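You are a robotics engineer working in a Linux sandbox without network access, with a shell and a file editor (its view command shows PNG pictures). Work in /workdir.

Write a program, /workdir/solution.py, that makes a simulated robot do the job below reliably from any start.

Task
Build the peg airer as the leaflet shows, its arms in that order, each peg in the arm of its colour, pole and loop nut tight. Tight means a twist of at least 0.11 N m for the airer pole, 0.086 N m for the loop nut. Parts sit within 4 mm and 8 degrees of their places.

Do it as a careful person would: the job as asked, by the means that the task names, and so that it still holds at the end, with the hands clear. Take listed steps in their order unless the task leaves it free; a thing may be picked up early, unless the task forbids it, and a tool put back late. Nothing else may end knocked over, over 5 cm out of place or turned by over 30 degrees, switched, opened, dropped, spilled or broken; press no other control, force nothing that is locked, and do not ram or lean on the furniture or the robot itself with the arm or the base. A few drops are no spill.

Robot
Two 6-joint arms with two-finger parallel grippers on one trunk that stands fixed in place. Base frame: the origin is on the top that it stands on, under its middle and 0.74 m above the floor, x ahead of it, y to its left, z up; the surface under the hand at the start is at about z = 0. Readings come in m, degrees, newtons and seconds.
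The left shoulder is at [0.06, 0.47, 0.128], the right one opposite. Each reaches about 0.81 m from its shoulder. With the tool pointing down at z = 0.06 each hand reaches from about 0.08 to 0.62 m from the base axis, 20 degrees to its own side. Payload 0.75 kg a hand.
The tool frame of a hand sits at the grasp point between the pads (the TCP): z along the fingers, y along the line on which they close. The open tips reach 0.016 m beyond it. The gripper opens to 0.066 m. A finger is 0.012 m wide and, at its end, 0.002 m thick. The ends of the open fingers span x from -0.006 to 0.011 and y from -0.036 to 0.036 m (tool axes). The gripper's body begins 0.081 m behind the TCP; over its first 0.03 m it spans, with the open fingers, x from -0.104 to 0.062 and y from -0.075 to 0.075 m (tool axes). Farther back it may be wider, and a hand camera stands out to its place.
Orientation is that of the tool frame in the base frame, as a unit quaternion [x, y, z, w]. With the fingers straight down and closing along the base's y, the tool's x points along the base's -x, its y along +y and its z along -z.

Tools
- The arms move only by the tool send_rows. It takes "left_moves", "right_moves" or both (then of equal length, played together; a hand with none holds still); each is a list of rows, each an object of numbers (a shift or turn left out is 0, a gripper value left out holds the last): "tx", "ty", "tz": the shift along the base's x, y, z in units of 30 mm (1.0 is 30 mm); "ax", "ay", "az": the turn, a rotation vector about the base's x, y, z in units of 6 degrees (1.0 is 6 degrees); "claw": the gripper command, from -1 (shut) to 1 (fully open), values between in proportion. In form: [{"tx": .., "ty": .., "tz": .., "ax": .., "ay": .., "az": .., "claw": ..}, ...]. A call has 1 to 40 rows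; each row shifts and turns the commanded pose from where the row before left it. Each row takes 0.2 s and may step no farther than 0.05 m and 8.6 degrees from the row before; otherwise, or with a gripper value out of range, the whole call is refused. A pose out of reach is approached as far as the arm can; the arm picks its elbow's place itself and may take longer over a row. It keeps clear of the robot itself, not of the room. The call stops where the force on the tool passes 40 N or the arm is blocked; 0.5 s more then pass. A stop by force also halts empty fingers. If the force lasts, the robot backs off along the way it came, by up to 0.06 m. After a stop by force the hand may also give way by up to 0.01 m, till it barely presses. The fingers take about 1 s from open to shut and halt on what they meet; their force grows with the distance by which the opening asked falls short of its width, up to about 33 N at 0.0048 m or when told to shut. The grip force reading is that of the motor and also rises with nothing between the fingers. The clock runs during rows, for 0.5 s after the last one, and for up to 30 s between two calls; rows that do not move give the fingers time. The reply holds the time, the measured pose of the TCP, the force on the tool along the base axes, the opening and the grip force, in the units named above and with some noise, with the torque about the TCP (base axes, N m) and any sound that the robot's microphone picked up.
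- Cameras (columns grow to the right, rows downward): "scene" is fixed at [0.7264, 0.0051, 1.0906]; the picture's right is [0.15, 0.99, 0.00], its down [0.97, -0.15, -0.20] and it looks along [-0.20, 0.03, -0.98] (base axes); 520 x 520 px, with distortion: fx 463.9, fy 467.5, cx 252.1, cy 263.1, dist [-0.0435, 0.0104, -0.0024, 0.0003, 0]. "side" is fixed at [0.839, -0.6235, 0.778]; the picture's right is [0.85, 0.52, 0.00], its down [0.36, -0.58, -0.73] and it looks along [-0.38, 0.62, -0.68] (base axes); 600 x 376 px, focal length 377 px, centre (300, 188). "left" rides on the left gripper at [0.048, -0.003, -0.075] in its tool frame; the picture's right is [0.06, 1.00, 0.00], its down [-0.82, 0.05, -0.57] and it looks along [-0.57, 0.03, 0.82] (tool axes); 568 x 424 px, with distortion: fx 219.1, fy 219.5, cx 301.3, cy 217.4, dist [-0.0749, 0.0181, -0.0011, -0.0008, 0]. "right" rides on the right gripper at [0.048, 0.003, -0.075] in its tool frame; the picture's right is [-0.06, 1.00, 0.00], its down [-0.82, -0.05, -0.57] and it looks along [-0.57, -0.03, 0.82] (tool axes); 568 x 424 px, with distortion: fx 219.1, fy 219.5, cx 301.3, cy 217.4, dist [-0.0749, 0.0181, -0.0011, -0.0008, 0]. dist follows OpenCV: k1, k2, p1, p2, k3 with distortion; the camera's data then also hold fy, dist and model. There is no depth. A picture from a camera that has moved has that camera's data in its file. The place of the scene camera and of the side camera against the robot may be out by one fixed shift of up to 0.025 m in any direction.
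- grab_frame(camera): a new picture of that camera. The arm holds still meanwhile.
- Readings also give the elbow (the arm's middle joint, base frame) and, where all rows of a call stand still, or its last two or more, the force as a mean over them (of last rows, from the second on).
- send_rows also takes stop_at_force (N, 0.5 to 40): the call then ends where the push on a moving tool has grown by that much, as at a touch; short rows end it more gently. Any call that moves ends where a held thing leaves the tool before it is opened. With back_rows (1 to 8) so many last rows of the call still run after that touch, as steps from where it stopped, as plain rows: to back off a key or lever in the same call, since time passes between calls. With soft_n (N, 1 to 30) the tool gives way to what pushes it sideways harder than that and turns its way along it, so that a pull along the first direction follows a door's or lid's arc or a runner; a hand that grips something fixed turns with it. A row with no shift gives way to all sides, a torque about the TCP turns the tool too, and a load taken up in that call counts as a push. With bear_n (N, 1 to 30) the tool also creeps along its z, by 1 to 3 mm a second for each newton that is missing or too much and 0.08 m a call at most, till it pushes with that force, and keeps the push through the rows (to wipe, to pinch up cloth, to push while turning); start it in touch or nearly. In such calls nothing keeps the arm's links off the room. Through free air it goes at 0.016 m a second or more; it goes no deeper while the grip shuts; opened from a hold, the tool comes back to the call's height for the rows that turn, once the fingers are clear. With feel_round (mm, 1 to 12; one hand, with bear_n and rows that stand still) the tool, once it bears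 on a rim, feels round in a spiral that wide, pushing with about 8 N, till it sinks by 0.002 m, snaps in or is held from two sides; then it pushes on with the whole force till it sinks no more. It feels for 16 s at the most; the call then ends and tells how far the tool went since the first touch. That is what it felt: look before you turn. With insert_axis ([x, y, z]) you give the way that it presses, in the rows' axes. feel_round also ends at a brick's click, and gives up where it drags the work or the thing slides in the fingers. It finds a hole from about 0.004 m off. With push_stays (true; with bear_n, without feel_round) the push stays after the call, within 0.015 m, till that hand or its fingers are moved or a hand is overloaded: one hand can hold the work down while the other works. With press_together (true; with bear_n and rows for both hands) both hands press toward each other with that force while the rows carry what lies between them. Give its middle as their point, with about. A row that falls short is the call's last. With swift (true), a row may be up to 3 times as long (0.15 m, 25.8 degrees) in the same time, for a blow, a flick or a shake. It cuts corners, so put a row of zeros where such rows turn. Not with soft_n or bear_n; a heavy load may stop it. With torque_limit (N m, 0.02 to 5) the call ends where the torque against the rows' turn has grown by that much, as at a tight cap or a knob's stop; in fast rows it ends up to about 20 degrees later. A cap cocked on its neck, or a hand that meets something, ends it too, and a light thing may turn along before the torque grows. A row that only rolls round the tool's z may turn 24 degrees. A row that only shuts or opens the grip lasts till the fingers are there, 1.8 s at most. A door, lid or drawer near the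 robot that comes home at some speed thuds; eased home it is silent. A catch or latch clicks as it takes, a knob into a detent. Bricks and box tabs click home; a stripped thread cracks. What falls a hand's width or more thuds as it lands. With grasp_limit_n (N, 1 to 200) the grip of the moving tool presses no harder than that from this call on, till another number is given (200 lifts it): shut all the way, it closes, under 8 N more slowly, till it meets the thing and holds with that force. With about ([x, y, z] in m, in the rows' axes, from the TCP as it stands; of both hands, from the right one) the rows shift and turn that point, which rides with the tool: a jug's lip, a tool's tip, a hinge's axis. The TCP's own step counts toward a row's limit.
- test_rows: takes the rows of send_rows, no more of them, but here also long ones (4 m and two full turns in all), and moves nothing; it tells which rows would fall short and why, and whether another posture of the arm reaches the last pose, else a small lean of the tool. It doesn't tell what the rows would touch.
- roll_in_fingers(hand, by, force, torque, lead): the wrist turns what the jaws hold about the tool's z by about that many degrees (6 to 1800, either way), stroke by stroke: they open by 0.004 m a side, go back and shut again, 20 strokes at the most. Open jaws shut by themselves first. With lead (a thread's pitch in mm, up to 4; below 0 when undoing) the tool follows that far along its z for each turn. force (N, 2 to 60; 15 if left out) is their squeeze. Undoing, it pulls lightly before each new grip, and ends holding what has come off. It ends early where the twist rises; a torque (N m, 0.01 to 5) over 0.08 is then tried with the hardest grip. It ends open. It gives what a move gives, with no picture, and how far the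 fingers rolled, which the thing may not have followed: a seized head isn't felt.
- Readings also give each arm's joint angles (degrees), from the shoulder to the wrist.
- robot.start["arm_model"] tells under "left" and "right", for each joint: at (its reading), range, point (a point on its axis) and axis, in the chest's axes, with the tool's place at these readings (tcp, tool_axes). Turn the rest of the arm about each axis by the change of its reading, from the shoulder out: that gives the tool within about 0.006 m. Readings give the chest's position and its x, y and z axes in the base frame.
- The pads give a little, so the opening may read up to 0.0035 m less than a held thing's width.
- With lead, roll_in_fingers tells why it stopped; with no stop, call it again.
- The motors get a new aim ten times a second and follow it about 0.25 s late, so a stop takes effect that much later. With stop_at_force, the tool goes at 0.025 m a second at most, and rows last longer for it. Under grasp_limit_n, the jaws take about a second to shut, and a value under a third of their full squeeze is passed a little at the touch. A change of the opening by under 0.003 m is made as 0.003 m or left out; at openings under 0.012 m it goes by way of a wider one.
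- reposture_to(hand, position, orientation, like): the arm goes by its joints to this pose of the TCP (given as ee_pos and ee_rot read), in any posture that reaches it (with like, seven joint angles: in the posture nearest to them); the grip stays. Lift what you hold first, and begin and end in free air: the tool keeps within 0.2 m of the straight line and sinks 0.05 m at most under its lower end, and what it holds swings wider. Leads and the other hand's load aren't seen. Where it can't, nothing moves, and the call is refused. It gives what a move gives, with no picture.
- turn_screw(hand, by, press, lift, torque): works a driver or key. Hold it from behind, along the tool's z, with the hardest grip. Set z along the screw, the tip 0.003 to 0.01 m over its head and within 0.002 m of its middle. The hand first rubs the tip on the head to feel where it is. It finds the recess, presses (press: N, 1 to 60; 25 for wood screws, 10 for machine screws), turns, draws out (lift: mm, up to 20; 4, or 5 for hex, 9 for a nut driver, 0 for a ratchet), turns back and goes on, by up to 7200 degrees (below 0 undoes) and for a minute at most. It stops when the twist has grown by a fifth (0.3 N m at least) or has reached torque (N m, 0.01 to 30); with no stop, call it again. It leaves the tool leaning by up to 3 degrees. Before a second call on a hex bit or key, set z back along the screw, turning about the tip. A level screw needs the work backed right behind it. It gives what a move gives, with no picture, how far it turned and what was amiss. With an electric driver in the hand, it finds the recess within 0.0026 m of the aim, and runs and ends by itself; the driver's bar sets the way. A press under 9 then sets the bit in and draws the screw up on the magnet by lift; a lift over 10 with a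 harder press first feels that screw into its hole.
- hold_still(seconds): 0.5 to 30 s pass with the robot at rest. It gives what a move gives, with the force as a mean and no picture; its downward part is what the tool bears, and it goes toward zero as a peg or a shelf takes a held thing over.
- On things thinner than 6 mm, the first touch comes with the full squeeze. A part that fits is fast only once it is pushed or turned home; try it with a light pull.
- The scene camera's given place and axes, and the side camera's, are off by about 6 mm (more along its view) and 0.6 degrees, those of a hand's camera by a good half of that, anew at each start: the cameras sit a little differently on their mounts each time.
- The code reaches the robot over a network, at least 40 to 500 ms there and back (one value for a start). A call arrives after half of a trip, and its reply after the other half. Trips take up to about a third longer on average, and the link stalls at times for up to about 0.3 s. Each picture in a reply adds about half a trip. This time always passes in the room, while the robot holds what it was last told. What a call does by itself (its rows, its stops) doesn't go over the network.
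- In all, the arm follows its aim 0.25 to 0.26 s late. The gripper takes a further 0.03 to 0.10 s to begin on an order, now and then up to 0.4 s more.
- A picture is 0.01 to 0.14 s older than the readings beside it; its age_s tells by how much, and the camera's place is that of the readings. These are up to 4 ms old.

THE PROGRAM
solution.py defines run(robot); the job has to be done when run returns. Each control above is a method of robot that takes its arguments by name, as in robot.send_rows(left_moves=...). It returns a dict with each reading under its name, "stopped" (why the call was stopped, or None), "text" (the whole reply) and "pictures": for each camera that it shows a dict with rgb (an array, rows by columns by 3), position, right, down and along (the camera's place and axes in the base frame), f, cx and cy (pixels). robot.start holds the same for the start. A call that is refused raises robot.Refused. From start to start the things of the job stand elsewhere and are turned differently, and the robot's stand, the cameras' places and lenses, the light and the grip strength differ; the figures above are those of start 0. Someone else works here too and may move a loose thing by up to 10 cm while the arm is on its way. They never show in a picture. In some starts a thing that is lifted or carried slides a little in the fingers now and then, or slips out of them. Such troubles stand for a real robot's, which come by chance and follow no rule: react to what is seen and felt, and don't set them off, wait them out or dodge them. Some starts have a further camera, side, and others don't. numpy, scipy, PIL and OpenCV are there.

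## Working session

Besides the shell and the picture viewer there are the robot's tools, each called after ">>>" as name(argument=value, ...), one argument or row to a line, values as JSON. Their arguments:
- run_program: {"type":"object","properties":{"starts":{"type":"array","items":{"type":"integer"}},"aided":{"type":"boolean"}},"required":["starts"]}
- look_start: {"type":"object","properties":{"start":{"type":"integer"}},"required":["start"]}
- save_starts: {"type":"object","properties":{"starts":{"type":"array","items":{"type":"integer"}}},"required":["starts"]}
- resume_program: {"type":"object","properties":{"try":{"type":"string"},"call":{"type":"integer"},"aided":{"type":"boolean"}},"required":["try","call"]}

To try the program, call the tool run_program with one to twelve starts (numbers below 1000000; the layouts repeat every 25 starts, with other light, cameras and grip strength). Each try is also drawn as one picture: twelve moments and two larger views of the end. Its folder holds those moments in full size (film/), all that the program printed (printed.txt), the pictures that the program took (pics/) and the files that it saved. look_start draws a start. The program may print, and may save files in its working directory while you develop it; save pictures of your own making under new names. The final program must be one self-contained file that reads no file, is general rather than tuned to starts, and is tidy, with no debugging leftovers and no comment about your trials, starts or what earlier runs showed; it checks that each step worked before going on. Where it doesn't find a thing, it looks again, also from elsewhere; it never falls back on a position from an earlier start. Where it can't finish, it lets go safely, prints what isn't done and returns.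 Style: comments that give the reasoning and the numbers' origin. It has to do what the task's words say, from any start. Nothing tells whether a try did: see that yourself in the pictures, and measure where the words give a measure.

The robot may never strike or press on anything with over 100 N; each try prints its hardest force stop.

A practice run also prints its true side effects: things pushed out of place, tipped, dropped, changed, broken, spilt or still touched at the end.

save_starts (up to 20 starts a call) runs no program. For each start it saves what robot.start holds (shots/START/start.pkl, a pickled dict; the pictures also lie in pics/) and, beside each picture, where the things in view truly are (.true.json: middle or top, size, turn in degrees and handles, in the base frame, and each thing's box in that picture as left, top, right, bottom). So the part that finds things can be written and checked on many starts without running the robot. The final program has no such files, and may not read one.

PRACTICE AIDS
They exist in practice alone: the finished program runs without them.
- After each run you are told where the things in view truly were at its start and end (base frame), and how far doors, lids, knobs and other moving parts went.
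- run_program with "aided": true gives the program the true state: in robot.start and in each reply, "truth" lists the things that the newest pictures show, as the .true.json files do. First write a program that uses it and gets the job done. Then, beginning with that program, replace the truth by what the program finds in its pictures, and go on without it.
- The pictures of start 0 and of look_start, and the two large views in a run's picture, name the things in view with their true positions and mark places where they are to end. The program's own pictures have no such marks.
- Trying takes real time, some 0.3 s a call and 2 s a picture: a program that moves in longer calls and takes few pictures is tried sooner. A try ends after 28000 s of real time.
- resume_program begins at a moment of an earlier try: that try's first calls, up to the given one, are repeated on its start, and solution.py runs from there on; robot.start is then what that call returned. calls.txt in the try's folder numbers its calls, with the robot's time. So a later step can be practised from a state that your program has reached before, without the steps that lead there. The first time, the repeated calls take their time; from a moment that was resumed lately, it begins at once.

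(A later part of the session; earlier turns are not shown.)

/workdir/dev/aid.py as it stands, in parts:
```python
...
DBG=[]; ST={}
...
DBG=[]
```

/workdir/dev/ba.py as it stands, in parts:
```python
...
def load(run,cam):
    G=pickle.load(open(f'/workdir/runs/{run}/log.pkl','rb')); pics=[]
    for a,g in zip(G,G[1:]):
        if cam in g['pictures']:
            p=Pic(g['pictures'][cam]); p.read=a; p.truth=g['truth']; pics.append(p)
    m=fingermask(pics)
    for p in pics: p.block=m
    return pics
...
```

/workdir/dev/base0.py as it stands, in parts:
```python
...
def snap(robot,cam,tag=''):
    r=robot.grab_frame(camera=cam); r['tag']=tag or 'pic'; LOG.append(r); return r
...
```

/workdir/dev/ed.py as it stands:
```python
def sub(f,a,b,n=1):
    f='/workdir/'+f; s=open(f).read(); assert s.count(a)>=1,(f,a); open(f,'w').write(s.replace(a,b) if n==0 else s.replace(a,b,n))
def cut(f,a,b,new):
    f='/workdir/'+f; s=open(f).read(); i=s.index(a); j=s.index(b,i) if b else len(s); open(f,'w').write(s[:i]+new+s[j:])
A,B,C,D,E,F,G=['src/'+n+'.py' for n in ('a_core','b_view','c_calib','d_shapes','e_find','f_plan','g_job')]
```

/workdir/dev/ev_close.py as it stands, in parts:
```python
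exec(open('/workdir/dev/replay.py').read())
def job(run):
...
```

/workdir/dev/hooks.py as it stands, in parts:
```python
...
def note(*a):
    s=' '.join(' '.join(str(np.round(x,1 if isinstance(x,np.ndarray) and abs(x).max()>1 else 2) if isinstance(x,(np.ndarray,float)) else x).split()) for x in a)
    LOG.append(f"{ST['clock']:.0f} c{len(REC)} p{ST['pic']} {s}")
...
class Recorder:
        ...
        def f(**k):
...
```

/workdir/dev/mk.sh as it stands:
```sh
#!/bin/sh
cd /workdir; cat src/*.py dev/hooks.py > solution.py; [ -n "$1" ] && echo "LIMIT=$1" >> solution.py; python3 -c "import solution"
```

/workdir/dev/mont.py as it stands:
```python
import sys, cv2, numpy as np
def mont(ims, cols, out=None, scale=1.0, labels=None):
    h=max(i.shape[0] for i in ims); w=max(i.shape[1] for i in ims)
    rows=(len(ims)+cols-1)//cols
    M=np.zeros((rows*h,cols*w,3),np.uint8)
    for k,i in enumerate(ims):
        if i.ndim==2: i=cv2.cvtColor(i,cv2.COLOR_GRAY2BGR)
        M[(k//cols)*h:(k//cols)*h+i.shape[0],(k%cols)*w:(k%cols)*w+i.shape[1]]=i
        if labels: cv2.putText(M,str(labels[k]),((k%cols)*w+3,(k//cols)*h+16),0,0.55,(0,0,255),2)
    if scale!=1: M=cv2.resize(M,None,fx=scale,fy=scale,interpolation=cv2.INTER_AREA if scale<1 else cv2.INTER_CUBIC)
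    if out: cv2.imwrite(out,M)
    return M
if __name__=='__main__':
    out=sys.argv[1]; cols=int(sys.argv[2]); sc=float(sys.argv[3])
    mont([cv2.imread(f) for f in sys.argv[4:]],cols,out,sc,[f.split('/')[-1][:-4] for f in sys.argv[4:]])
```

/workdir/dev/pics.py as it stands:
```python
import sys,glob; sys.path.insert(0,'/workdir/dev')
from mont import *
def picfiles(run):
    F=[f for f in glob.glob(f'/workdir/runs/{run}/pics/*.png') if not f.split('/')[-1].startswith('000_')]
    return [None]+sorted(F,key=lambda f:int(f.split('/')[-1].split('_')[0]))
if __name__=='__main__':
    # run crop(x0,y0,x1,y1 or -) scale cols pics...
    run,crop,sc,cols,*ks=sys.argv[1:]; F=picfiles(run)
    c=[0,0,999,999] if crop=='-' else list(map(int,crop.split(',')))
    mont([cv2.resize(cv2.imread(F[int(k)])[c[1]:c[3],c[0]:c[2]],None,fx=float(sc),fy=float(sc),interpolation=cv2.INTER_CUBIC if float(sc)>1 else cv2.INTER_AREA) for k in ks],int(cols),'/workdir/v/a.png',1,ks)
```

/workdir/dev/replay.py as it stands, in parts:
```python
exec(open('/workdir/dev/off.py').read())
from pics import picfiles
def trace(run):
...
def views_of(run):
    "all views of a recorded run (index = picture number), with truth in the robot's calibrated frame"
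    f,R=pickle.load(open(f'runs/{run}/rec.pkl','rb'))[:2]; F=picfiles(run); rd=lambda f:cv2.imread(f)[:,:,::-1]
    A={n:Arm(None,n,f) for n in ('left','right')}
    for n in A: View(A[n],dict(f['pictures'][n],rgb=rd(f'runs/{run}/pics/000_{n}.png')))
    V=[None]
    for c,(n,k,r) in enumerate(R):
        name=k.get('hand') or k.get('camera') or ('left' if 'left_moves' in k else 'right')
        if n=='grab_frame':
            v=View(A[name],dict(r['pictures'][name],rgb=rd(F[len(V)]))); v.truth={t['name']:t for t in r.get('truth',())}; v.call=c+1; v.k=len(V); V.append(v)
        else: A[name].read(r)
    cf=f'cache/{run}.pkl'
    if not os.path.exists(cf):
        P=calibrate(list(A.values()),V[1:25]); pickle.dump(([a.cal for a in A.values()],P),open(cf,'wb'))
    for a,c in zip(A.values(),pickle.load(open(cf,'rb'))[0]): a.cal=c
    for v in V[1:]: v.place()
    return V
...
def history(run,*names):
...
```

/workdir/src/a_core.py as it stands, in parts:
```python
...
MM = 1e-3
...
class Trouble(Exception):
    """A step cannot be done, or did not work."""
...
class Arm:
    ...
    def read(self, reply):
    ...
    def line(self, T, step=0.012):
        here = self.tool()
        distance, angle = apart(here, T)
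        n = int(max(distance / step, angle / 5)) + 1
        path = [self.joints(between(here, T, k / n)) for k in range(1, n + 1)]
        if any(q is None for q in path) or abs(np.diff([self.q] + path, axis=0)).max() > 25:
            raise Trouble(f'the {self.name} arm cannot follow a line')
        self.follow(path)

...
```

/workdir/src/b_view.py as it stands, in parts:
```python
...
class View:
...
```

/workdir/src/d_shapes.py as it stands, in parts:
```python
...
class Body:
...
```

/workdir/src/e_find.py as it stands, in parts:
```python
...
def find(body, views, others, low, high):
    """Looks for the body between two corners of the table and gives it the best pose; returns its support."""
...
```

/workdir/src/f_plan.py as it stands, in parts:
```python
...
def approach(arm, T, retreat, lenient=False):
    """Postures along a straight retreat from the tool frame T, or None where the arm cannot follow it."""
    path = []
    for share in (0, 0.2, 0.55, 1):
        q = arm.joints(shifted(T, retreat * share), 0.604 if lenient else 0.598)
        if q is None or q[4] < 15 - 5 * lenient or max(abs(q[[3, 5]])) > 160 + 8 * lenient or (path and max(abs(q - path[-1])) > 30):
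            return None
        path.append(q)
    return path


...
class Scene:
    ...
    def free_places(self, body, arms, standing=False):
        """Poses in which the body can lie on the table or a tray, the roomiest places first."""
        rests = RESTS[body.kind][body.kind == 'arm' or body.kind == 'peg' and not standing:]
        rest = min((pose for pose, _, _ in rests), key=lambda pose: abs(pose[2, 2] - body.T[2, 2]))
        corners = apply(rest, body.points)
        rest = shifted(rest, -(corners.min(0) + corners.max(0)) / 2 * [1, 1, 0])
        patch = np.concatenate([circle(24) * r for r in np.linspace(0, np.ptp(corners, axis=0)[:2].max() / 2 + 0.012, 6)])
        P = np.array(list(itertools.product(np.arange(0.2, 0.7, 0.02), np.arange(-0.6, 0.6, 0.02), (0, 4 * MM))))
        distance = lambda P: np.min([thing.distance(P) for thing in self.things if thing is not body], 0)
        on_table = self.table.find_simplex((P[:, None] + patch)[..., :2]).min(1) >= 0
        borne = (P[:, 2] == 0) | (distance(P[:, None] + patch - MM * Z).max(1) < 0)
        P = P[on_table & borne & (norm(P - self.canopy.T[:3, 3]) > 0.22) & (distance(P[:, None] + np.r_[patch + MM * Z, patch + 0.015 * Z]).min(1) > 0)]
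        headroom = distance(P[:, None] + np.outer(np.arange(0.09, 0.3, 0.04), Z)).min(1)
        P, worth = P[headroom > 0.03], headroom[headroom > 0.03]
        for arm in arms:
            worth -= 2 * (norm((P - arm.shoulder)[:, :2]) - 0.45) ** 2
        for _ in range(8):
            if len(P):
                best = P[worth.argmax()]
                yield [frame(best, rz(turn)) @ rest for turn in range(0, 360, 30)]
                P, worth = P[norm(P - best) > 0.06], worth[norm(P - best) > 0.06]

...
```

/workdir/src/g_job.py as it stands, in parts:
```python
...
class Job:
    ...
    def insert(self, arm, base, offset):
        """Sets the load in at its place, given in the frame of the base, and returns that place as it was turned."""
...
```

```bash
cd /workdir && python3 - <<'E'
exec(open('/workdir/dev/ed.py').read())
sub(F,"np.arange(0.2, 0.7, 0.02), np.arange(-0.6","np.arange(0.28, 0.7, 0.02), np.arange(-0.6")
sub(A,"""            raise Trouble(f'the {self.name} arm cannot follow a line')""","""            note('  line', self.q, *path)
            raise Trouble(f'the {self.name} arm cannot follow a line')""")
E
time python3 dev/dry.py 105 121 | cut -c1-400; grep -B2 -A1 " line " cache/029_start105.dry cache/028_start121.dry | cut -c1-500
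```

```text
Not done: the red peg is not fast.
Not done: the yellow peg is not fast.
Not done: the green peg is not fast.
Not done: the blue peg is not fast.
Not done: the pink peg is not fast.
Not done: the red peg is not fast.
Not done: the yellow peg is not fast.
Not done: the green peg is not fast.
Not done: the blue peg is not fast.
Not done: the pink peg is not fast.
105 t58 OK via 2 ['TROUBLE the left arm cannot follow a line', 'press blue peg red peg [2.25 2.04 2.22 7.22] [25, 45]', 'press pink peg yellow peg [ inf 1.18  inf 1.21] [25, 25]', 'press pink peg green peg [7.22 2.22  inf 1.18] [25, 25]']
121 t97 OK via 3 ['press red peg green peg [1.66 1.88 1.63 4.5 ] [45, 25]', 'press pink peg yellow peg [ inf 1.18  inf 1.2 ] [25, 25]', 'press blue peg yellow peg [1.2   inf 1.88 1.66] [25, 25]', 'press pink peg green peg [1.18  inf 1.18  inf] [25, 25]']
cache/029_start105.dry-  direct white nut 7.21 10 (0.008, False) 0 False
cache/029_start105.dry-  direct red peg 5.87 48 (0.008, False) 1 False
cache/029_start105.dry:  line [ -6.06  38.83  68.58 -35.92 112.34 142.18] [ -6.05  38.21  67.63 -36.24 113.79 141.27] [ -6.05  37.66  66.59 -36.59 115.26 140.32] [ -6.04  37.16  65.46 -36.98 116.76 139.32] [ -6.04  36.72  64.22 -37.41 118.28 138.28] [ -6.03  36.34  62.87 -37.89 119.83 137.19] [ -6.02  36.04  61.41 -38.43 121.42 136.04] None
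cache/029_start105.dry-TROUBLE the left arm cannot follow a line
real	1m36.991s
user	2m33.056s
sys	0m1.038s
```

```bash
cd /workdir && python3 - <<'E'
exec(open('/workdir/dev/ed.py').read())
sub(F,"q is None or q[4] < 15 - 5 * lenient or","q is None or not 15 - 5 * lenient < q[4] < 118 + 3 * lenient or")
E
python3 - <<'E'
import re
s=open('/workdir/dev/pics.py').read()
open('/workdir/dev/pics.py','w').write('''import sys,glob,pickle; sys.path.insert(0,'/workdir/dev')
from mont import *
def pictures(run):
    "JPEG buffers; index 0,1 = start left,right; picture k at k+1"
    I=[]
    for i in range(len(glob.glob(f'/workdir/runs/{run}/img*.pkl'))): I+=pickle.load(open(f'/workdir/runs/{run}/img{i}.pkl','rb'))
    return I
if __name__=='__main__':
    # run crop(x0,y0,x1,y1 or -) scale cols pics...
    run,crop,sc,cols,*ks=sys.argv[1:]; F=pictures(run)
    c=[0,0,999,999] if crop=='-' else list(map(int,crop.split(',')))
    mont([cv2.resize(cv2.imdecode(F[int(k)+1],1)[c[1]:c[3],c[0]:c[2]],None,fx=float(sc),fy=float(sc),interpolation=cv2.INTER_CUBIC if float(sc)>1 else cv2.INTER_AREA) for k in ks],int(cols),'/workdir/v/a.png',1,ks)
''')
exec(open('/workdir/dev/ed.py').read())
R='dev/replay.py'
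sub(R,"from pics import picfiles","from pics import pictures")
sub(R,"F=picfiles(run); rd=lambda f:cv2.imread(f)[:,:,::-1]","F=pictures(run); rd=lambda b:cv2.imdecode(b,1)[:,:,::-1]")
sub(R,"for n in A: View(A[n],dict(f['pictures'][n],rgb=rd(f'runs/{run}/pics/000_{n}.png')))","for i,n in enumerate(A): View(A[n],dict(f['pictures'][n],rgb=rd(F[i])))")
sub(R,"rgb=rd(F[len(V)])","rgb=rd(F[len(V)+1])")
E
(time python3 dev/dry.py 105 109 | grep -v "Not done" | cut -c1-200) 2>&1 | head; sh dev/mk.sh 2400; (nohup python3 dev/dry.py > cache/all.dry 2>&1 &)
```

```text
105 t56 OK via 2 ['press blue peg red peg [2.25 2.04 2.22 7.22] [25, 45]', 'press pink peg yellow peg [ inf 1.18  inf 1.21] [25, 25]', 'press pink peg green peg [7.22 2.22  inf 1.18] [25, 25]']
109 t68 OK via 2 ['press red peg green peg [2.27 2.47 2.24  inf] [55, 25]', 'press pink peg yellow peg [ inf 1.18  inf 1.34] [25, 25]', 'press blue peg yellow peg [1.34  inf 2.47 2.27] [35, 25]', 'pre

real	1m8.129s
user	2m2.912s
sys	0m0.622s
```

>>> run_program(
  starts=[127,134,138,146],
  aided=true,
)

```text
start 127: the program ran to its end; ended at 2296 s after 1248 calls; force stops 1, the hardest at 40 N; side effects: none; picture: runs/038_start127/film.png
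truly, at the start (base frame, m): airer foot middle [0.467, 0.001, 0.016], turned 108.0 degrees; airer hub middle [0.498, 0.26, 0.023], turned 90.0 degrees; red airer arm middle [0.577, -0.371, 0.022], turned 77.0 degrees; red swivel peg middle [0.374, 0.303, 0.016], turned -103.0 degrees; yellow airer arm middle [0.445, -0.34, 0.022], turned 77.0 degrees; yellow swivel peg middle [0.41, 0.166, 0.038], turned 164.0 degrees; green airer arm middle [0.533, -0.361, 0.022], turned 77.0 degrees; green swivel peg middle [0.46, 0.188, 0.038], turned 4.0 degrees; blue airer arm middle [0.402, -0.33, 0.022], turned 77.0 degrees; blue swivel peg middle [0.614, 0.152, 0.038], turned -71.0 degrees; pink airer arm middle [0.489, -0.35, 0.022], turned 77.0 degrees; pink swivel peg middle [0.367, 0.398, 0.038], turned -115.0 degrees; clamp disc middle [0.58, 0.26, 0.01], turned 90.0 degrees; airer pole middle [0.495, 0.39, 0.08], turned 90.0 degrees; loop nut middle [0.58, 0.38, 0.029], turned 90.0 degrees; airer leaflet middle [0.175, 0.037, 0.133], turned 86.0 degrees
truly, at the end (base frame, m): airer foot middle [0.396, 0.054, 0.016], turned 97.0 degrees; airer hub middle [0.397, 0.054, 0.129], turned -79.0 degrees; red airer arm middle [0.476, 0.013, 0.132], turned -28.0 degrees; red swivel peg middle [0.528, -0.019, 0.125], turned 141.0 degrees; yellow airer arm middle [0.458, 0.119, 0.132], turned 46.0 degrees; yellow swivel peg middle [0.5, 0.162, 0.122], turned 2.0 degrees; green airer arm middle [0.352, 0.132, 0.132], turned 120.0 degrees; green swivel peg middle [0.323, 0.184, 0.122], turned -105.0 degrees; blue airer arm middle [0.308, 0.036, 0.132], turned -169.0 degrees; blue swivel peg middle [0.249, 0.025, 0.122], turned -131.0 degrees; pink airer arm middle [0.385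, -0.036, 0.132], turned -97.0 degrees; pink swivel peg middle [0.378, -0.095, 0.122], turned -173.0 degrees; clamp disc middle [0.396, 0.054, 0.154], turned -74.0 degrees; airer pole middle [0.396, 0.054, 0.096], turned 100.0 degrees; loop nut middle [0.396, 0.054, 0.185], turned 164.0 degrees; airer arm tray middle [0.5, -0.357, 0.012], turned 77.0 degrees
['TROUBLE the red peg has swung in the fingers', 'TROUBLE the red peg cannot be placed as it is held', 'TROUBLE the red peg left the fingers', 'TROUBLE the left hand is held up']

start 134: the program ran to its end; ended at 568 s after 186 calls; force stops 0; side effects: none; picture: runs/038_start134/film.png
truly, at the start (base frame, m): airer foot middle [0.445, 0.025, 0.016], turned 120.0 degrees; airer hub middle [0.52, 0.258, 0.023], turned 95.0 degrees; red airer arm middle [0.59, -0.293, 0.022], turned 89.0 degrees; red swivel peg middle [0.487, 0.179, 0.038], turned 48.0 degrees; yellow airer arm middle [0.455, -0.29, 0.022], turned 89.0 degrees; yellow swivel peg middle [0.356, 0.245, 0.038], turned 168.0 degrees; green airer arm middle [0.545, -0.292, 0.022], turned 89.0 degrees; green swivel peg middle [0.451, 0.126, 0.01], turned -45.0 degrees; blue airer arm middle [0.41, -0.289, 0.022], turned 89.0 degrees; blue swivel peg middle [0.657, 0.139, 0.038], turned -165.0 degrees; pink airer arm middle [0.5, -0.291, 0.022], turned 89.0 degrees; pink swivel peg middle [0.349, 0.305, 0.038], turned -88.0 degrees; clamp disc middle [0.602, 0.265, 0.01], turned 95.0 degrees; airer pole middle [0.506, 0.387, 0.08], turned 95.0 degrees; loop nut middle [0.591, 0.385, 0.029], turned 95.0 degrees; airer leaflet middle [0.194, -0.039, 0.133], turned 88.0 degrees
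truly, at the end (base frame, m): airer foot middle [0.413, 0.082, 0.016], turned 111.0 degrees; airer hub middle [0.521, 0.256, 0.023], turned 95.0 degrees; red airer arm middle [0.59, -0.293, 0.022], turned 89.0 degrees; red swivel peg middle [0.418, 0.393, 0.048], turned 74.0 degrees; yellow airer arm middle [0.455, -0.29, 0.022], turned 89.0 degrees; yellow swivel peg middle [0.356, 0.245, 0.038], turned 168.0 degrees; green airer arm middle [0.545, -0.292, 0.022], turned 89.0 degrees; green swivel peg middle [0.332, 0.397, 0.01], turned -150.0 degrees; blue airer arm middle [0.41, -0.289, 0.022], turned 89.0 degrees; blue swivel peg middle [0.657, 0.139, 0.038], turned -165.0 degrees; pink airer arm middle [0.5, -0.291, 0.022], turned 89.0 degrees; pink swivel peg middle [0.349, 0.305, 0.038], turned -88.0 degrees; clamp disc middle [0.603, 0.263, 0.01], turned 95.0 degrees; airer pole middle [0.507, 0.385, 0.08], turned 95.0 degrees; loop nut middle [0.592, 0.383, 0.029], turned 95.0 degrees; airer parts tray middle [0.528, 0.316, 0.037], turned 95.0 degrees
Stopped, because the white pole cannot be picked up.
Not done: the white pole is not fitted.
Not done: the white hub is not fitted.
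Not done: the red arm is not fitted.
Not done: the yellow arm is not fitted.
Not done: the green arm is not fitted.
Not done: the blue arm is not fitted.
Not done: the pink arm is not fitted.
Not done: the slate disc is not fitted.
Not done: the white nut is not fitted.
Not done: the red peg is not fitted.
Not done: the yellow peg is not fitted.
Not done: the green peg is not fitted.
Not done: the blue peg is not fitted.
Not done: the pink peg is not fitted.
['TROUBLE the fingers missed the green peg', 'TROUBLE the white pole cannot be picked up', 'TROUBLE the white pole cannot be picked up', 'TROUBLE the white pole cannot be picked up']

start 138: the program ran to its end; ended at 1469 s after 662 calls; force stops 0; side effects: none; picture: runs/038_start138/film.png
truly, at the start (base frame, m): airer foot middle [0.472, 0.005, 0.016], turned 115.0 degrees; airer hub middle [0.516, 0.253, 0.023], turned 84.0 degrees; red airer arm middle [0.566, -0.306, 0.022], turned 93.0 degrees; red swivel peg middle [0.661, 0.386, 0.017], turned -42.0 degrees; yellow airer arm middle [0.431, -0.312, 0.022], turned 93.0 degrees; yellow swivel peg middle [0.675, 0.277, 0.038], turned 22.0 degrees; green airer arm middle [0.521, -0.308, 0.022], turned 93.0 degrees; green swivel peg middle [0.325, 0.438, 0.038], turned 157.0 degrees; blue airer arm middle [0.386, -0.314, 0.022], turned 93.0 degrees; blue swivel peg middle [0.484, 0.434, 0.017], turned 16.0 degrees; pink airer arm middle [0.476, -0.31, 0.022], turned 93.0 degrees; pink swivel peg middle [0.377, 0.21, 0.038], turned -43.0 degrees; clamp disc middle [0.597, 0.244, 0.01], turned 84.0 degrees; airer pole middle [0.527, 0.383, 0.08], turned 84.0 degrees; loop nut middle [0.611, 0.363, 0.029], turned 84.0 degrees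; airer leaflet middle [0.181, 0.029, 0.133], turned 91.0 degrees
truly, at the end (base frame, m): airer foot middle [0.391, 0.054, 0.016], turned 115.0 degrees; airer hub middle [0.39, 0.054, 0.129], turned 140.0 degrees; red airer arm middle [0.474, 0.02, 0.13], turned -22.0 degrees; red swivel peg middle [0.661, 0.384, 0.017], turned -42.0 degrees; yellow airer arm middle [0.449, 0.123, 0.129], turned 50.0 degrees; yellow swivel peg middle [0.675, 0.277, 0.038], turned 22.0 degrees; green airer arm middle [0.343, 0.131, 0.129], turned 122.0 degrees; green swivel peg middle [0.325, 0.438, 0.038], turned 157.0 degrees; blue airer arm middle [0.303, 0.034, 0.13], turned -166.0 degrees; blue swivel peg middle [0.484, 0.431, 0.017], turned 17.0 degrees; pink airer arm middle [0.433, -0.048, 0.016], turned 60.0 degrees; pink swivel peg middle [0.442, 0.405, 0.048], turned -61.0 degrees; clamp disc middle [0.599, 0.241, 0.01], turned 84.0 degrees; airer pole middle [0.391, 0.054, 0.096], turned -36.0 degrees; loop nut middle [0.611, 0.361, 0.029], turned 84.0 degrees; airer arm tray middle [0.489, -0.314, 0.012], turned 93.0 degrees
Stopped, because the pink arm cannot be picked up.
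Not done: the pink arm is not fitted.
Not done: the slate disc is not fitted.
Not done: the white nut is not fitted.
Not done: the red peg is not fitted.
Not done: the yellow peg is not fitted.
Not done: the green peg is not fitted.
Not done: the blue peg is not fitted.
Not done: the pink peg is not fitted.
['TROUBLE the pink arm left the fingers', 'TROUBLE the pink arm cannot be picked up', 'TROUBLE the pink arm cannot be picked up', 'TROUBLE the pink arm is not in its place']

start 146: the program ran to its end; ended at 371 s after 159 calls; force stops 0; side effects: none; picture: runs/038_start146/film.png
truly, at the start (base frame, m): airer foot middle [0.415, -0.037, 0.016], turned 78.0 degrees; airer hub middle [0.459, 0.214, 0.023], turned 89.0 degrees; red airer arm middle [0.526, -0.356, 0.022], turned 84.0 degrees; red swivel peg middle [0.321, 0.334, 0.038], turned -78.0 degrees; yellow airer arm middle [0.392, -0.343, 0.022], turned 84.0 degrees; yellow swivel peg middle [0.446, 0.125, 0.038], turned 16.0 degrees; green airer arm middle [0.482, -0.352, 0.022], turned 84.0 degrees; green swivel peg middle [0.304, 0.101, 0.038], turned 82.0 degrees; blue airer arm middle [0.347, -0.338, 0.022], turned 84.0 degrees; blue swivel peg middle [0.304, 0.39, 0.038], turned 159.0 degrees; pink airer arm middle [0.437, -0.347, 0.022], turned 84.0 degrees; pink swivel peg middle [0.573, 0.282, 0.013], turned -48.0 degrees; clamp disc middle [0.541, 0.213, 0.01], turned 89.0 degrees; airer pole middle [0.459, 0.344, 0.08], turned 89.0 degrees; loop nut middle [0.544, 0.333, 0.029], turned 89.0 degrees; airer leaflet middle [0.167, -0.007, 0.133], turned 91.0 degrees
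truly, at the end (base frame, m): airer foot middle [0.415, -0.037, 0.016], turned 78.0 degrees; airer hub middle [0.456, 0.216, 0.023], turned 89.0 degrees; red airer arm middle [0.526, -0.356, 0.022], turned 84.0 degrees; red swivel peg middle [0.321, 0.334, 0.038], turned -78.0 degrees; yellow airer arm middle [0.392, -0.343, 0.022], turned 84.0 degrees; yellow swivel peg middle [0.499, 0.282, 0.042], turned 160.0 degrees; green airer arm middle [0.482, -0.352, 0.022], turned 84.0 degrees; green swivel peg middle [0.441, 0.278, 0.042], turned 43.0 degrees; blue airer arm middle [0.347, -0.338, 0.022], turned 84.0 degrees; blue swivel peg middle [0.304, 0.39, 0.038], turned 159.0 degrees; pink airer arm middle [0.437, -0.347, 0.022], turned 84.0 degrees; pink swivel peg middle [0.57, 0.284, 0.013], turned -48.0 degrees; clamp disc middle [0.539, 0.215, 0.01], turned 89.0 degrees; airer pole middle [0.456, 0.347, 0.08], turned 89.0 degrees; loop nut middle [0.541, 0.334, 0.029], turned 89.0 degrees; airer arm tray middle [0.448, -0.352, 0.012], turned 84.0 degrees
Stopped, because the green peg has swung in the fingers.
Not done: the white pole is not fitted.
Not done: the white hub is not fitted.
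Not done: the red arm is not fitted.
Not done: the yellow arm is not fitted.
Not done: the green arm is not fitted.
Not done: the blue arm is not fitted.
Not done: the pink arm is not fitted.
Not done: the slate disc is not fitted.
Not done: the white nut is not fitted.
Not done: the red peg is not fitted.
Not done: the yellow peg is not fitted.
Not done: the green peg is not fitted.
Not done: the blue peg is not fitted.
Not done: the pink peg is not fitted.
['TROUBLE the yellow peg has swung in the fingers', 'TROUBLE the yellow peg has swung in the fingers', 'TROUBLE the green peg has swung in the fingers', 'TROUBLE the green peg has swung in the fingers']
```

```bash
cd /workdir; cut -c1-210 runs/038_start146/log.txt | head -50; grep -v "Not done" cache/all.dry | cut -c1-60 | grep -v "OK via [0-9] \['press"
```

```text
112 c52 p24 matches 9524 4159 185 2.25
112 c52 p24 leaflet 0.9 16 [ 7.6 71.4 137.3 -116.5 -11.1] ('red', 'yellow', 'green', 'blue', 'pink')
112 c52 p24 survey wrong []
112 c52 p24 spot [378. 47. 0.]
112 c52 p24 near yellow peg 90.88 True
112 c52 p24 via yellow peg [371.3 363. 9.5] 1.0 9.08 8 0.03 0 False
148 c54 p25 refit yellow peg 0.85  56 [ 0.18 -0.12 -0.04 0. -0.01 0. ] | err [0.2, -0.9, -0.4] tilt 0/0
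154 c57 p25 settle 1 [-0.3 -0.3 -1.2]
155 c58 p25 grip yellow peg 24.5
164 c62 p26 refit yellow peg 0.61 [21, 6, 1, -1, 0, 3, 12, 14, -7, -16] 46 [-0.13 -0.11 0.25 -0.34 0.2 0.05] | err [0.3, -0.2, 0.2] tilt 0/1
164 c62 p26 refit grey parts tray 0.48  87 [ 1.3 -0.7 0. -0. -0. 0.1] | err [0.2, -1.5, 0.1] tilt 0/0
168 c65 p27 refit yellow peg 0.82  23 [ 0.01 -0.07 0.19 0.04 -0.12 -0.01] | err [0.3, -0.5, 0.3] tilt 1/1
168 c65 p27 refit grey parts tray 0.43  136 [ 1.5 -0.7 0. -0. -0. 0.1] | err [0.3, -1.6, 0.1] tilt 0/0
170 c66 p27 settle 0 [0.33 0.51 0.31]
178 c74 p27 seat 8 [1.7, -2.0, -9.4, -9.6] [-0.4, 0.0, -9.6, 0.0] floor -9.5
179 c76 p28 refit yellow peg 0.83 [9, 5, -9, -9, 10, 15, 8, -3, -7, -16] 27 [ 0.3 -0.2 0.4 -0. -25.6 -0. ] | err [10.8, 6.8, 2.2] tilt 24/3
179 c76 p28 TROUBLE the yellow peg has swung in the fingers
193 c80 p29 refit yellow peg 0.64 [7, -1, -3, 0, 1, 8, 3, 5, 19, 20] 23 [-0.8 0.1 0.2 -0.5 26.3 -0.1] | err [-0.4, -0.4, -0.4] tilt 27/26
193 c80 p29 TROUBLE the yellow peg has swung in the fingers
209 c84 p30 refit yellow peg 0.66 [23, 15, 0, -2, 2, 4, 16, 16, -10, -12] 45 [-0.02 -0.01 -0.18 -0.35 -0.62 0.05] | err [-1.2, 0.1, -0.7] tilt 0/2
214 c88 p30 seat 3 [-927.7, -927.7] [-0.0, 0.4, -927.7, 0.0] floor -927.06
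220 c92 p30 near green peg 80.34 True
220 c92 p30 via green peg [372.7 362.3 9.5] 1.0 9.1 0 0.03 0 False
239 c95 p31 refit green peg 0.76  45 [ 0.57 -0.11 -0.05 0. 0. -0. ] | err [0.0, -1.0, -0.6] tilt 0/0
248 c101 p31 settle 4 [-0.7 1. -1.1]
250 c102 p31 grip green peg 24.5
260 c106 p32 refit green peg 0.66 [23, 8, 7, -2, 5, 3, 7, 10, -3, -11] 45 [-0.56 0.01 0.29 -0.05 -0.17 -0. ] | err [-0.2, -1.0, 0.0] tilt 1/0
260 c106 p32 refit grey parts tray 0.55  57 [ 0.3 0.69 0.02 -0.02 -0.01 -0.68] | err [0.6, -2.0, 0.2] tilt 0/0
265 c109 p33 refit green peg 0.7 [14, 6, 1, -8, 10, 6, 11, 5, -5, -13] 22 [-0.73 -0.07 0.33 0.09 -0.42 0.01] | err [0.5, -0.6, -0.1] tilt 0/2
265 c109 p33 refit grey parts tray 0.59  98 [ 0.1 1.2 0. -0. -0. -0.8] | err [0.2, -1.7, 0.2] tilt 0/0
267 c110 p33 settle 0 [-0.11 0.48 -0.02]
276 c119 p33 seat 9 [2.0, -2.1, -8.7, -10.4, -10.3] [-0.3, -0.0, -10.3, 0.0] floor -9.5
277 c121 p34 refit green peg 0.79 [13, 2, -6, -6, 14, 11, 14, 6, -3, -11] 17 [ -0.8 -0.2 -1.1 0. -36.7 0. ] | err [-15.0, -11.0, 8.5] tilt 38/4
277 c121 p34 TROUBLE the green peg has swung in the fingers
292 c125 p35 refit green peg 0.68 [12, 4, 5, 2, -10, -3, 5, 5, 11, 20] 24 [ 0.8 -0. 1.2 0. 35.5 0. ] | err [-0.4, 0.9, -0.6] tilt 36/35
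292 c125 p35 TROUBLE the green peg has swung in the fingers
302 c127 p36 refit green peg 0.65 [23, 15, 7, -2, 5, 4, 7, 5, -7, -10] 46 [-0.39 0.18 -0.07 -0.06 0.27 -0.01] | err [0.5, -0.9, -0.6] tilt 1/1
302 c127 p36 refit grey parts tray 0.48  82 [ 0. 0. 0. 0. -0. 1.8] | err [-1.4, 0.6, 0.2] tilt 0/0
307 c130 p37 refit green peg 0.74 [15, 4, 3, -5, 9, 9, 11, 11, -1, -3] 22 [-0.29 0.22 -0.13 -0.03 0.24 -0.01] | err [-0.1, -0.7, -1.2] tilt 0/1
307 c130 p37 refit grey parts tray 0.58  128 [-0.3 0.3 0. -0. -0. 1.5] | err [-1.4, 0.3, 0.2] tilt 0/0
309 c131 p37 settle 0 [ 0.51 -0.72 0.12]
318 c140 p37 seat 9 [2.1, -2.7, -2.7, -11.3, -11.3] [-0.4, 0.2, -11.3, 0.0] floor -9.5
319 c142 p38 refit green peg 0.8 [13, 5, 5, -7, 15, 10, 13, 7, 1, -2] 18 [ -0.2 -0.2 -1.1 -0. -36.6 0. ] | err [2.0, -19.5, 7.0] tilt 35/2
319 c142 p38 TROUBLE the green peg has swung in the fingers
334 c146 p39 refit green peg 0.65 [12, 1, 4, 4, -9, -2, 9, 8, 10, 18] 24 [ 0.7 0.4 0.5 -0.4 36.3 -0.2] | err [0.9, -1.4, -0.1] tilt 36/36
334 c146 p39 TROUBLE the green peg has swung in the fingers
350 c148 p40 refit green peg 0.57 [18, 11, 7, 0, 9, 5, 9, 5, -3, -12] 44 [-0.4 -0.07 0.31 0.1 -0.35 0.01] | err [-0.1, -0.6, -1.5] tilt 1/2
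356 c153 p40 seat 4 [-924.1, -927.4] [-0.0, -0.1, -927.5, 0.0] floor -926.25
```

```bash
cd /workdir && cut -c1-230 runs/038_start134/log.txt | head -60
```

```text
117 c52 p24 matches 7756 3102 117 5.0
117 c52 p24 leaflet 0.9 15 [ 6.3 75.6 137.8 -119.1 -16.8] ('red', 'yellow', 'green', 'blue', 'pink')
117 c52 p24 survey wrong [('white pole', [293.0, 40.0, 11.0], np.float64(-0.02), [0.506, 0.387, 0.08])]
117 c52 p24 spot [420. 83. 0.]
117 c52 p24 near yellow peg 161.68 False
117 c52 p24 near red peg 112.76 True
117 c52 p24 via red peg [423.2 398.6 9.5] 1.0 7.24 8 0.03 0 False
153 c54 p25 refit red peg 0.68  57 [-0.43 -0.26 -0.06 0.01 0.01 -0. ] | err [-0.4, -0.7, -0.8] tilt 0/0
162 c59 p25 settle 3 [0.7 0.8 1.4]
163 c60 p25 grip red peg 24.4
171 c64 p26 refit red peg 0.65 [24, 19, 7, 1, 1, 6, 11, 18, -4, -11] 49 [-0.81 -0.09 0.28 0.55 0.42 -0.08] | err [-0.0, 0.2, -1.4] tilt 0/1
171 c64 p26 refit grey parts tray 0.65  137 [ 2.2 0.3 0. -0. -0. -0.5] | err [0.6, -1.6, 0.1] tilt 0/0
176 c67 p27 refit red peg 0.7 [14, 11, -1, -7, 5, 7, 5, 4, -5, -13] 22 [-0.7 0. 0.3 0. -1.2 -0. ] | err [1.0, 0.3, -1.2] tilt 2/0
176 c67 p27 refit grey parts tray 0.63  244 [ 2.4 1.4 0.1 -0. -0.1 -0.3] | err [1.1, -0.1, 0.2] tilt 0/0
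179 c69 p27 settle 1 [-0.81 0.24 -0.28]
191 c80 p27 seat 11 [1.9, -2.3, -5.3, -10.8, -14.0, -14.3] [-0.1, 0.1, -14.3, 0.0] floor -9.5
192 c82 p28 refit red peg 0.62 [16, 12, 0, 1, 8, 11, 5, 1, -8, -12] 32 [-0.81 -0.07 0.17 0.26 -0.4 -0.03] | err [-0.8, -0.5, -1.1] tilt 4/4
192 c82 p28 height [-1. -0.4 0.2] True
199 c85 p28 near green peg 23.19 True
199 c85 p28 via green peg [358.9 367.3 8. ] 0.09 9.78 64 0.01 0 False
233 c88 p29 refit green peg 0.55  71 [-1.3 -0. 0. 0. 0. 1. ] | err [-0.8, -0.8, -0.6] tilt 85/83
242 c94 p29 settle 4 [ 0.71 -0.47 -0.87]
244 c95 p29 grip green peg 15.2
244 c95 p29 TROUBLE the fingers missed the green peg
248 c98 p29 near yellow peg 161.68 False
248 c98 p29 near green peg 22.36 True
248 c98 p29 via green peg [358.9 367.3 8. ] 0.09 10.31 -72 0.01 0 False
288 c101 p30 refit green peg 0.63  73 [-0.4 0.8 -0. -1.2 1.3 0.8] | err [-1.3, -1.0, -0.6] tilt 83/83
294 c105 p30 settle 2 [ 0.5 0.9 -1.1]
296 c106 p30 grip green peg 13.9
306 c110 p31 refit green peg 0.65 [28, 8, 0, -8, -8, -10, 16, 12, -1, -9] 58 [-1.3 0.8 -2.6 0.2 -0.4 0.3] | err [0.5, -0.4, -0.1] tilt 85/85
311 c113 p31 seat 2 [-989.9] [-0.3, 0.0, -989.9, 0.0] floor -992.55
318 c117 p31 drag [-33.8 53.2 0. ]
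318 c117 p31 plan left 2.71 24 246
327 c120 p32 refit slate foot 0.92  55 [ 0.22 -0.82 -0.56 -0.01 0.05 0. ] | err [-0.3, -0.4, -0.6] tilt 0/0
337 c126 p32 settle 4 [ 0. -1.1 -1. ]
338 c127 p32 grip slate foot 7.3
356 c138 p33 refit slate foot 0.84  56 [3.4 3.8 0. 0. 0. 0. ] | err [-0.5, -0.9, 0.0] tilt 0/0
356 c138 p33 drag [-1.4 -2.3 0. ]
356 c138 p33 mount white pole
356 c138 p33 TROUBLE the white pole cannot be picked up
356 c138 p33 mount white pole
356 c138 p33 SEARCH white pole | err [-229.2, -531.0, -66.1] tilt 90/0
374 c146 p37 TROUBLE the white pole cannot be picked up
374 c146 p37 mount white pole
374 c146 p37 SEARCH white pole | err [-278.1, -626.5, -69.1] tilt 91/0
411 c156 p41 TROUBLE the white pole cannot be picked up
411 c156 p41 mount white pole
411 c156 p41 SEARCH white pole | err [115.5, -659.3, -66.3] tilt 90/0
452 c164 p45 TROUBLE the white pole cannot be picked up
452 c164 p45 mount white pole
452 c164 p45 SEARCH white pole | err [118.8, -660.5, -72.1] tilt 92/0
500 c174 p49 TROUBLE the white pole cannot be picked up
500 c174 p49 mount white pole
500 c174 p49 SEARCH white pole | err [119.0, -660.8, -72.6] tilt 93/0
546 c184 p53 TROUBLE the white pole cannot be picked up
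```

```bash
cd /workdir && python3 dev/pics.py 038_start134 - 0.6 4 13 14 15 16 17 18 22 23 24 34 35 36
```

```text
(no output)
```

View /workdir/v/a.png

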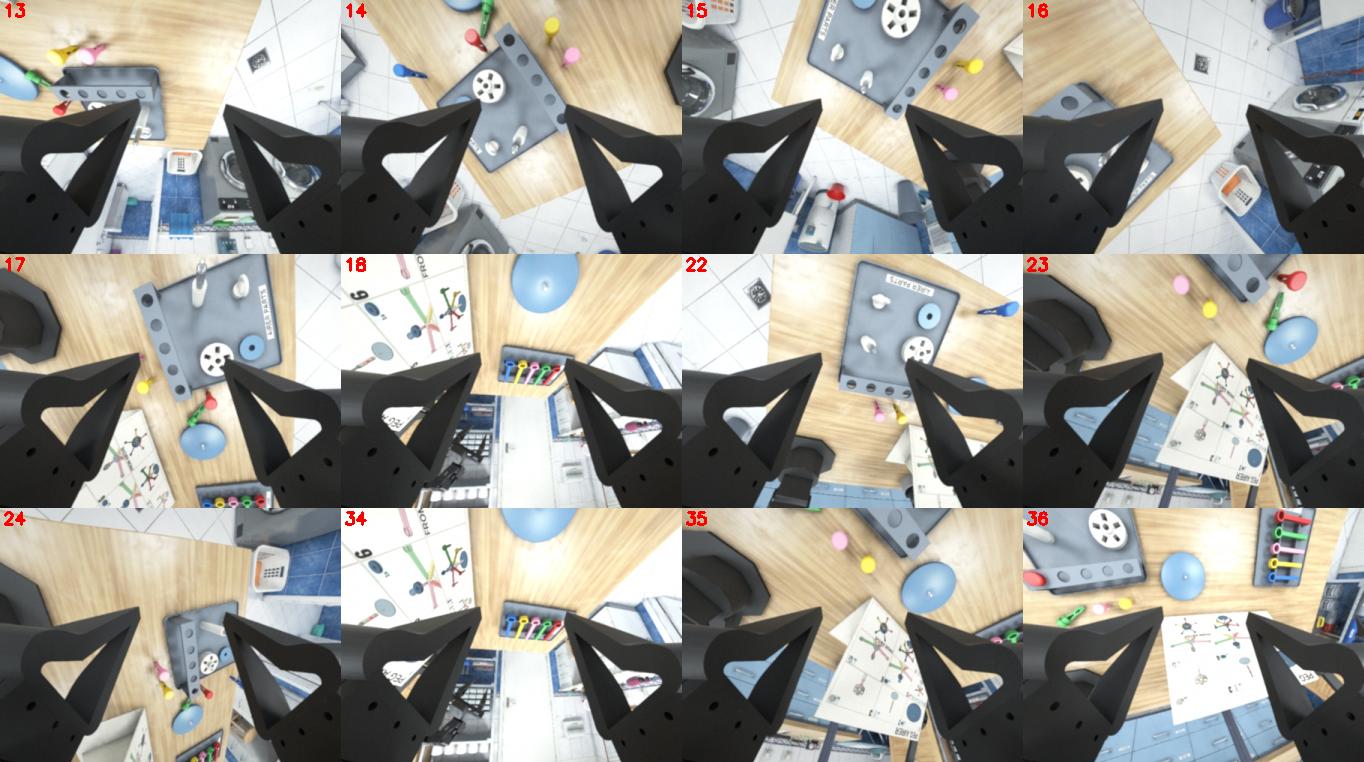

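```bash
cd /workdir && cat dev/ev_find.py; cat dev/aid.py | head -20; cat > /tmp/t1.py <<'E'
exec(open('/workdir/dev/replay.py').read())
for run in ('038_start134','038_start127','038_start138','038_start146'):
    V=views_of(run); S=pickle.load(open(f'runs/{run}/snap.pkl','rb'))
    things=[Body(*t) for t in S[24]['things']]
    for k in ('hub','pole','nut','disc'):
        i=[t.kind for t in things].index(k); b=things[i]; DBG.clear()
        find(b,V[13:25],things[:i],(0.22, 0), (0.78, 0.62)); print(run,k,(b.T[:3,3]/MM).round(),DBG)
E
python3 /tmp/t1.py; ls runs/028_start121 runs/028_start121/pics | head
```

```text
exec(open('/workdir/dev/off.py').read())
MID={'arm':(.068,0,.016),'peg':(0,0,.038),'foot':(0,0,.016),'hub':(0,0,.0185),'disc':(0,0,.006),'nut':(0,0,.025),'pole':(0,0,.076),'parts tray':(0,0,.037),'arm tray':(0,0,.012)}
def job(run):
    global note
    out=[]; note=lambda *a:out.append(' '.join(str(np.round(x,2)) if not isinstance(x,(str,tuple)) else ''.join(y[0] for y in x) for x in a))
    A,V,T,P=cached(run); G,F=pickle.load(open(f'cache/{run}.fit','rb')); t0=time.time()
    lf,order=read_leaflet(P,V); W=[lf]; 
    if 'airer leaflet' in T: out.append(str(((apply(inv(G)@lf.T,[0,.153,0])-T['airer leaflet']['centre'])/MM).round()))
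    L=[v for v in V if v.arm.name=='left']; R=[v for v in V if v.arm.name=='right']
    todo=[('foot','slate',V,(.25,-.25),(.7,.25)),('parts tray','grey',L,(.25,.05),(.78,.6)),('arm tray','grey',R,(.25,-.65),(.78,0))]+[(k,c,L,None,None) for k,c in (('hub','white'),('pole','white'),('nut','white'),('disc','slate'))]+[('arm',c,R,(.28,-.58),(.7,-.08)) for c in COLOURS]+[('peg',c,L,(.22,0),(.76,.62)) for c in COLOURS]
    ss=[]
    for k,c,vs,lo,hi in todo:
        if lo is None and len(W)<4: continue
        if lo is None: lo,hi=W[2].T[:2,3]-.16,W[2].T[:2,3]+.16
        b=Body(k,c); DBG.clear(); s=find(b,vs,W,lo,hi); ss.append(int(s*100))
        if b.T is None: out.append(f'\n  MISSING {b} {DBG}'); continue
        W.append(b); t=[t for n,t in T.items() if n.endswith(k) and (c not in COLOURS or c in n)][0]
        e=(apply(inv(G)@b.T,MID[k])-t['centre'])/MM; tilt=np.arccos(b.T[2,2])/DEG; dy=wrap(bearing((inv(G)@b.T)[:3,0])-t['yaw']+{'hub':18,'parts tray':90,'arm tray':90}.get(k,0),{'hub':72,'nut':180,'arm':360,'parts tray':360,'arm tray':360}.get(k,1e-9))
        if norm(e)>2.8 or abs(tilt-t['tilt'])>2.5 or abs(dy)>2 or s<.6: out.append(f'\n  {b} {e.round(1)} tilt {tilt:.0f}/{t["tilt"]} dy {dy:.1f} {DBG}')
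    pickle.dump([(b.kind,b.colour,b.T) for b in W],open(f'cache/{run}.world','wb'))
    return f'{run[9:]} t{time.time()-t0:.0f} min {min(ss)} '+' '.join(out)
print('\n'.join(pmap(job,survey_runs())))

import pickle
np.set_printoptions(precision=4, suppress=True, linewidth=200)
DBG=[]; ST={}
def note(*a): print(*[np.round(x,2) if isinstance(x,(np.ndarray,float)) else x for x in a])
CAL0={'left':[-6.86,-1.55,0.01,0.17,-0.47,-0.33,0.88,-0.68,1.27,-1.1,0.58,-0.1,1.87,-1.36,-0.08,0.08,0.08],'right':[-2.08,2.07,-0.33,-0.11,-0.23,1.43,0.17,-0.05,-4.28,-0.58,4.66,3.03,0.86,-4.91,-0.03,0.29,0.25]}
def arms(robot,anchor=(1,1)):
    first=robot.hold_still(seconds=0.5); A=[Arm(robot,n,first) for n in ('left','right')]
    for a,k in zip(A,anchor):
        a.cal=np.array(CAL0[a.name])*np.r_[[MM]*3,[DEG]*8,[MM]*3,[DEG]*3]
        if k: a.anchor()
        else: a.aim=a.q-a.sag
    return A
def truth(robot,cam='side',show=()):
    T={t['name']:t for t in robot.grab_frame(camera=cam)['truth']}
    for n in T:
        if any(s in n for s in show): print('  T',n,T[n]['centre'],T[n]['yaw'],T[n]['tilt'],T[n]['foot_top_z'])
    return T
def say(a,tag=''):
    r=a.reply; n=a.name
matches 7745 3108 113 4.5
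038_start134 hub [528. 263.   4.] [(0.56, 0.97)]
038_start134 pole [293.  40.  11.] [(0.33, 0.94), (0.28, 0.31), (0.24, 0.22), (0.4, 0.49), (0.39, 0.51), (0.39, 0.88)]
038_start134 nut [598. 390.   5.] [(0.46, 0.8), (0.35, 0.27), (0.33, 0.14), (0.37, 0.21), (0.37, 0.25), (0.34, 0.31)]
038_start134 disc [610. 271.   4.] [(0.46, 0.82)]
matches 9229 4155 684 1.32
038_start127 hub [496. 259.   4.] [(0.69, 0.97)]
038_start127 pole [494. 389.   4.] [(0.44, 0.95), (0.5, 0.61), (0.47, 0.52), (0.41, 0.64)]
038_start127 nut [579. 379.   3.] [(0.58, 0.91), (0.39, 0.28), (0.37, 0.2), (0.44, 0.25), (0.37, 0.32), (0.37, 0.29)]
038_start127 disc [578. 259.   4.] [(0.47, 0.9)]
matches 7633 3084 417 4.22
038_start138 hub [514. 253.   3.] [(0.58, 0.97)]
038_start138 pole [525. 382.   4.] [(0.37, 0.96), (0.28, 0.29), (0.43, 0.86), (0.4, 0.33), (0.39, 0.48)]
038_start138 nut [608. 363.   4.] [(0.61, 0.9), (0.37, 0.27), (0.44, 0.24)]
038_start138 disc [595. 244.   3.] [(0.61, 0.9)]
matches 9320 4121 166 1.7
038_start146 hub [459. 215.   4.] [(0.65, 0.95)]
038_start146 pole [460. 345.   5.] [(0.32, 0.36), (0.3, 0.96), (0.38, 0.38), (0.35, 0.47), (0.35, 0.34)]
038_start146 nut [544. 333.   5.] [(0.54, 0.86), (0.34, 0.25), (0.4, 0.27), (0.36, 0.28), (0.34, 0.29)]
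038_start146 disc [541. 213.   4.] [(0.62, 0.84)]
runs/028_start121:
calls.txt
film.png
log.pkl
printed.txt
solution.pyls: cannot access 'runs/028_start121/pics': No such file or directory
```

```bash
cd /workdir && grep -n "mount pink arm" runs/038_start138/log.txt | head -1; awk '/mount pink arm/{f=1} f' runs/038_start138/log.txt | cut -c1-200 | head -48; python3 - <<'E'
exec(open('/workdir/dev/replay.py').read())
history('038_start138','pink airer')
E
```

```text
163:665 c416 p68 mount pink arm
665 c416 p68 mount pink arm
665 c416 p68 direct pink arm 4.13 -22 (0.008, False) 0 False
670 c418 p69 refit pink arm 0.76  100 [ 0.03 -0.75 0.05 0.08 0. -0.2 ] | err [0.2, -0.8, 1.5] tilt 0/0
677 c423 p69 settle 3 [ 0.1 -0.3 -1.9]
678 c424 p69 grip pink arm 10.8
684 c427 p69 SOUND thud
684 c427 p69 STOP stopped in row 12 (right hand): the held thing left the tool; the commanded pose is now the measured one 
685 c428 p69 TROUBLE the pink arm left the fingers
685 c428 p69 mount pink arm
685 c428 p69 SEARCH pink arm | err [-0.5, -9.3, -7.1] tilt 6/90
742 c447 p77 direct pink arm 8.63 -18 (0.008, False) 0 False
753 c449 p78 refit pink arm 0.33  99 [ 1.6 -1.1 0.1 0. 0.1 -0.5] | err [-0.5, -9.3, -7.1] tilt 6/90
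753 c449 p78 SEARCH pink arm | err [0.4, -8.7, -3.9] tilt 6/90
784 c459 p82 direct pink arm 6.91 -34 (0.008, False) 0 False
795 c461 p83 refit pink arm 0.39  98 [ 2.3 -0.3 0.1 -0. -0.1 0.4] | err [0.4, -8.7, -3.9] tilt 6/90
795 c461 p83 SEARCH pink arm | err [-0.9, -10.3, 4.0] tilt 0/90
832 c471 p87 direct pink arm 7.09 -18 (0.008, False) 0 False
841 c473 p88 refit pink arm 0.47  97 [ 1.4 1.3 0.1 -0. -0. -0.3] | err [-0.9, -10.3, 4.0] tilt 0/90
841 c473 p88 SEARCH pink arm | err [-1.5, -10.2, 2.7] tilt 0/90
878 c483 p92 direct pink arm 9.48 -34 (0.008, False) 0 False
886 c485 p93 refit pink arm 0.49  97 [ 5. 0.9 0.1 0. -0. -0.4] | err [-1.5, -10.2, 2.7] tilt 0/90
886 c485 p93 SEARCH pink arm | err [-0.9, -10.0, 0.1] tilt 0/90
924 c495 p97 direct pink arm 10.8 -10 (0.008, False) 4 False
932 c497 p98 refit pink arm 0.45  100 [ 3.2 0.2 0. 0. 0. -0. ] | err [-0.9, -10.0, 0.1] tilt 0/90
932 c497 p98 SEARCH pink arm | err [-1.9, -10.4, 3.2] tilt 0/90
969 c507 p102 direct pink arm 12.61 -34 (0.008, False) 0 False
978 c509 p103 refit pink arm 0.44  103 [-3.9 1.4 0. 0. 0. -0.3] | err [-1.9, -10.4, 3.2] tilt 0/90
978 c509 p103 SEARCH pink arm | err [-0.0, -10.0, 1.3] tilt 0/90
1015 c519 p107 direct pink arm 13.74 -10 (0.008, False) 4 False
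1024 c521 p108 refit pink arm 0.49  99 [ 2.5 0.4 0.1 -0. -0. -0.1] | err [-0.0, -10.0, 1.3] tilt 0/90
1024 c521 p108 SEARCH pink arm | err [0.9, -10.6, -3.7] tilt 6/90
1061 c531 p112 direct pink arm 14.6 -30 (0.008, False) 0 False
1070 c533 p113 refit pink arm 0.41  99 [ 3.3 0.8 0.1 -0. -0.1 -0.3] | err [0.9, -10.6, -3.7] tilt 6/90
1070 c533 p113 SEARCH pink arm | err [-1.8, -7.4, -10.9] tilt 10/90
1137 c552 p121 TROUBLE the pink arm cannot be picked up
1137 c552 p121 mount pink arm
1137 c552 p121 SEARCH pink arm | err [-1.8, -8.2, -10.7] tilt 9/90
1203 c572 p129 TROUBLE the pink arm cannot be picked up
1203 c572 p129 mount pink arm
1203 c572 p129 SEARCH pink arm | err [-0.5, -7.4, -8.0] tilt 9/90
1240 c582 p133 direct pink arm 10.99 18 (0.004, False) 0 False
1251 c584 p134 refit pink arm 0.39  31 [-1.2 0.1 0. -0.1 0.5 -0.5] | err [-0.5, -7.4, -8.0] tilt 9/90
1251 c584 p134 SEARCH pink arm | err [-0.4, -8.1, -6.6] tilt 9/90
1287 c594 p138 direct pink arm 11.16 -18 (0.008, False) 0 False
1293 c596 p139 refit pink arm 0.51  106 [1.7 0.1 0.1 6.2 0.6 1.6] | err [0.9, -7.9, -5.4] tilt 13/90
1301 c603 p139 settle 5 [-0.6 1.4 2.3]
1302 c604 p139 grip pink arm 13.3
1319 c609 p140 refit pink arm 0.33 [11, -4, -11, -12, -10, 6, 10, -1, -7, -9] 83 [ 2.6 -0. -0.4 0. -3.1 -0.1] | err [9.3, -3.6, -14.1] tilt 1/90
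p None 1 c 6 pink airer arm [0.476, -0.31, 0.022] 93.0 0
p 69 70 c 431 pink airer arm [0.534, -0.314, 0.015] -3.0 90
p 139 140 c 609 pink airer arm [0.375, -0.031, 0.179] 86.0 90
p 140 141 c 611 pink airer arm [0.377, -0.032, 0.173] 86.0 89
p 141 142 c 625 pink airer arm [0.373, -0.035, 0.139] 84.0 90
p 142 143 c 630 pink airer arm [0.433, -0.048, 0.016] 60.0 180
```

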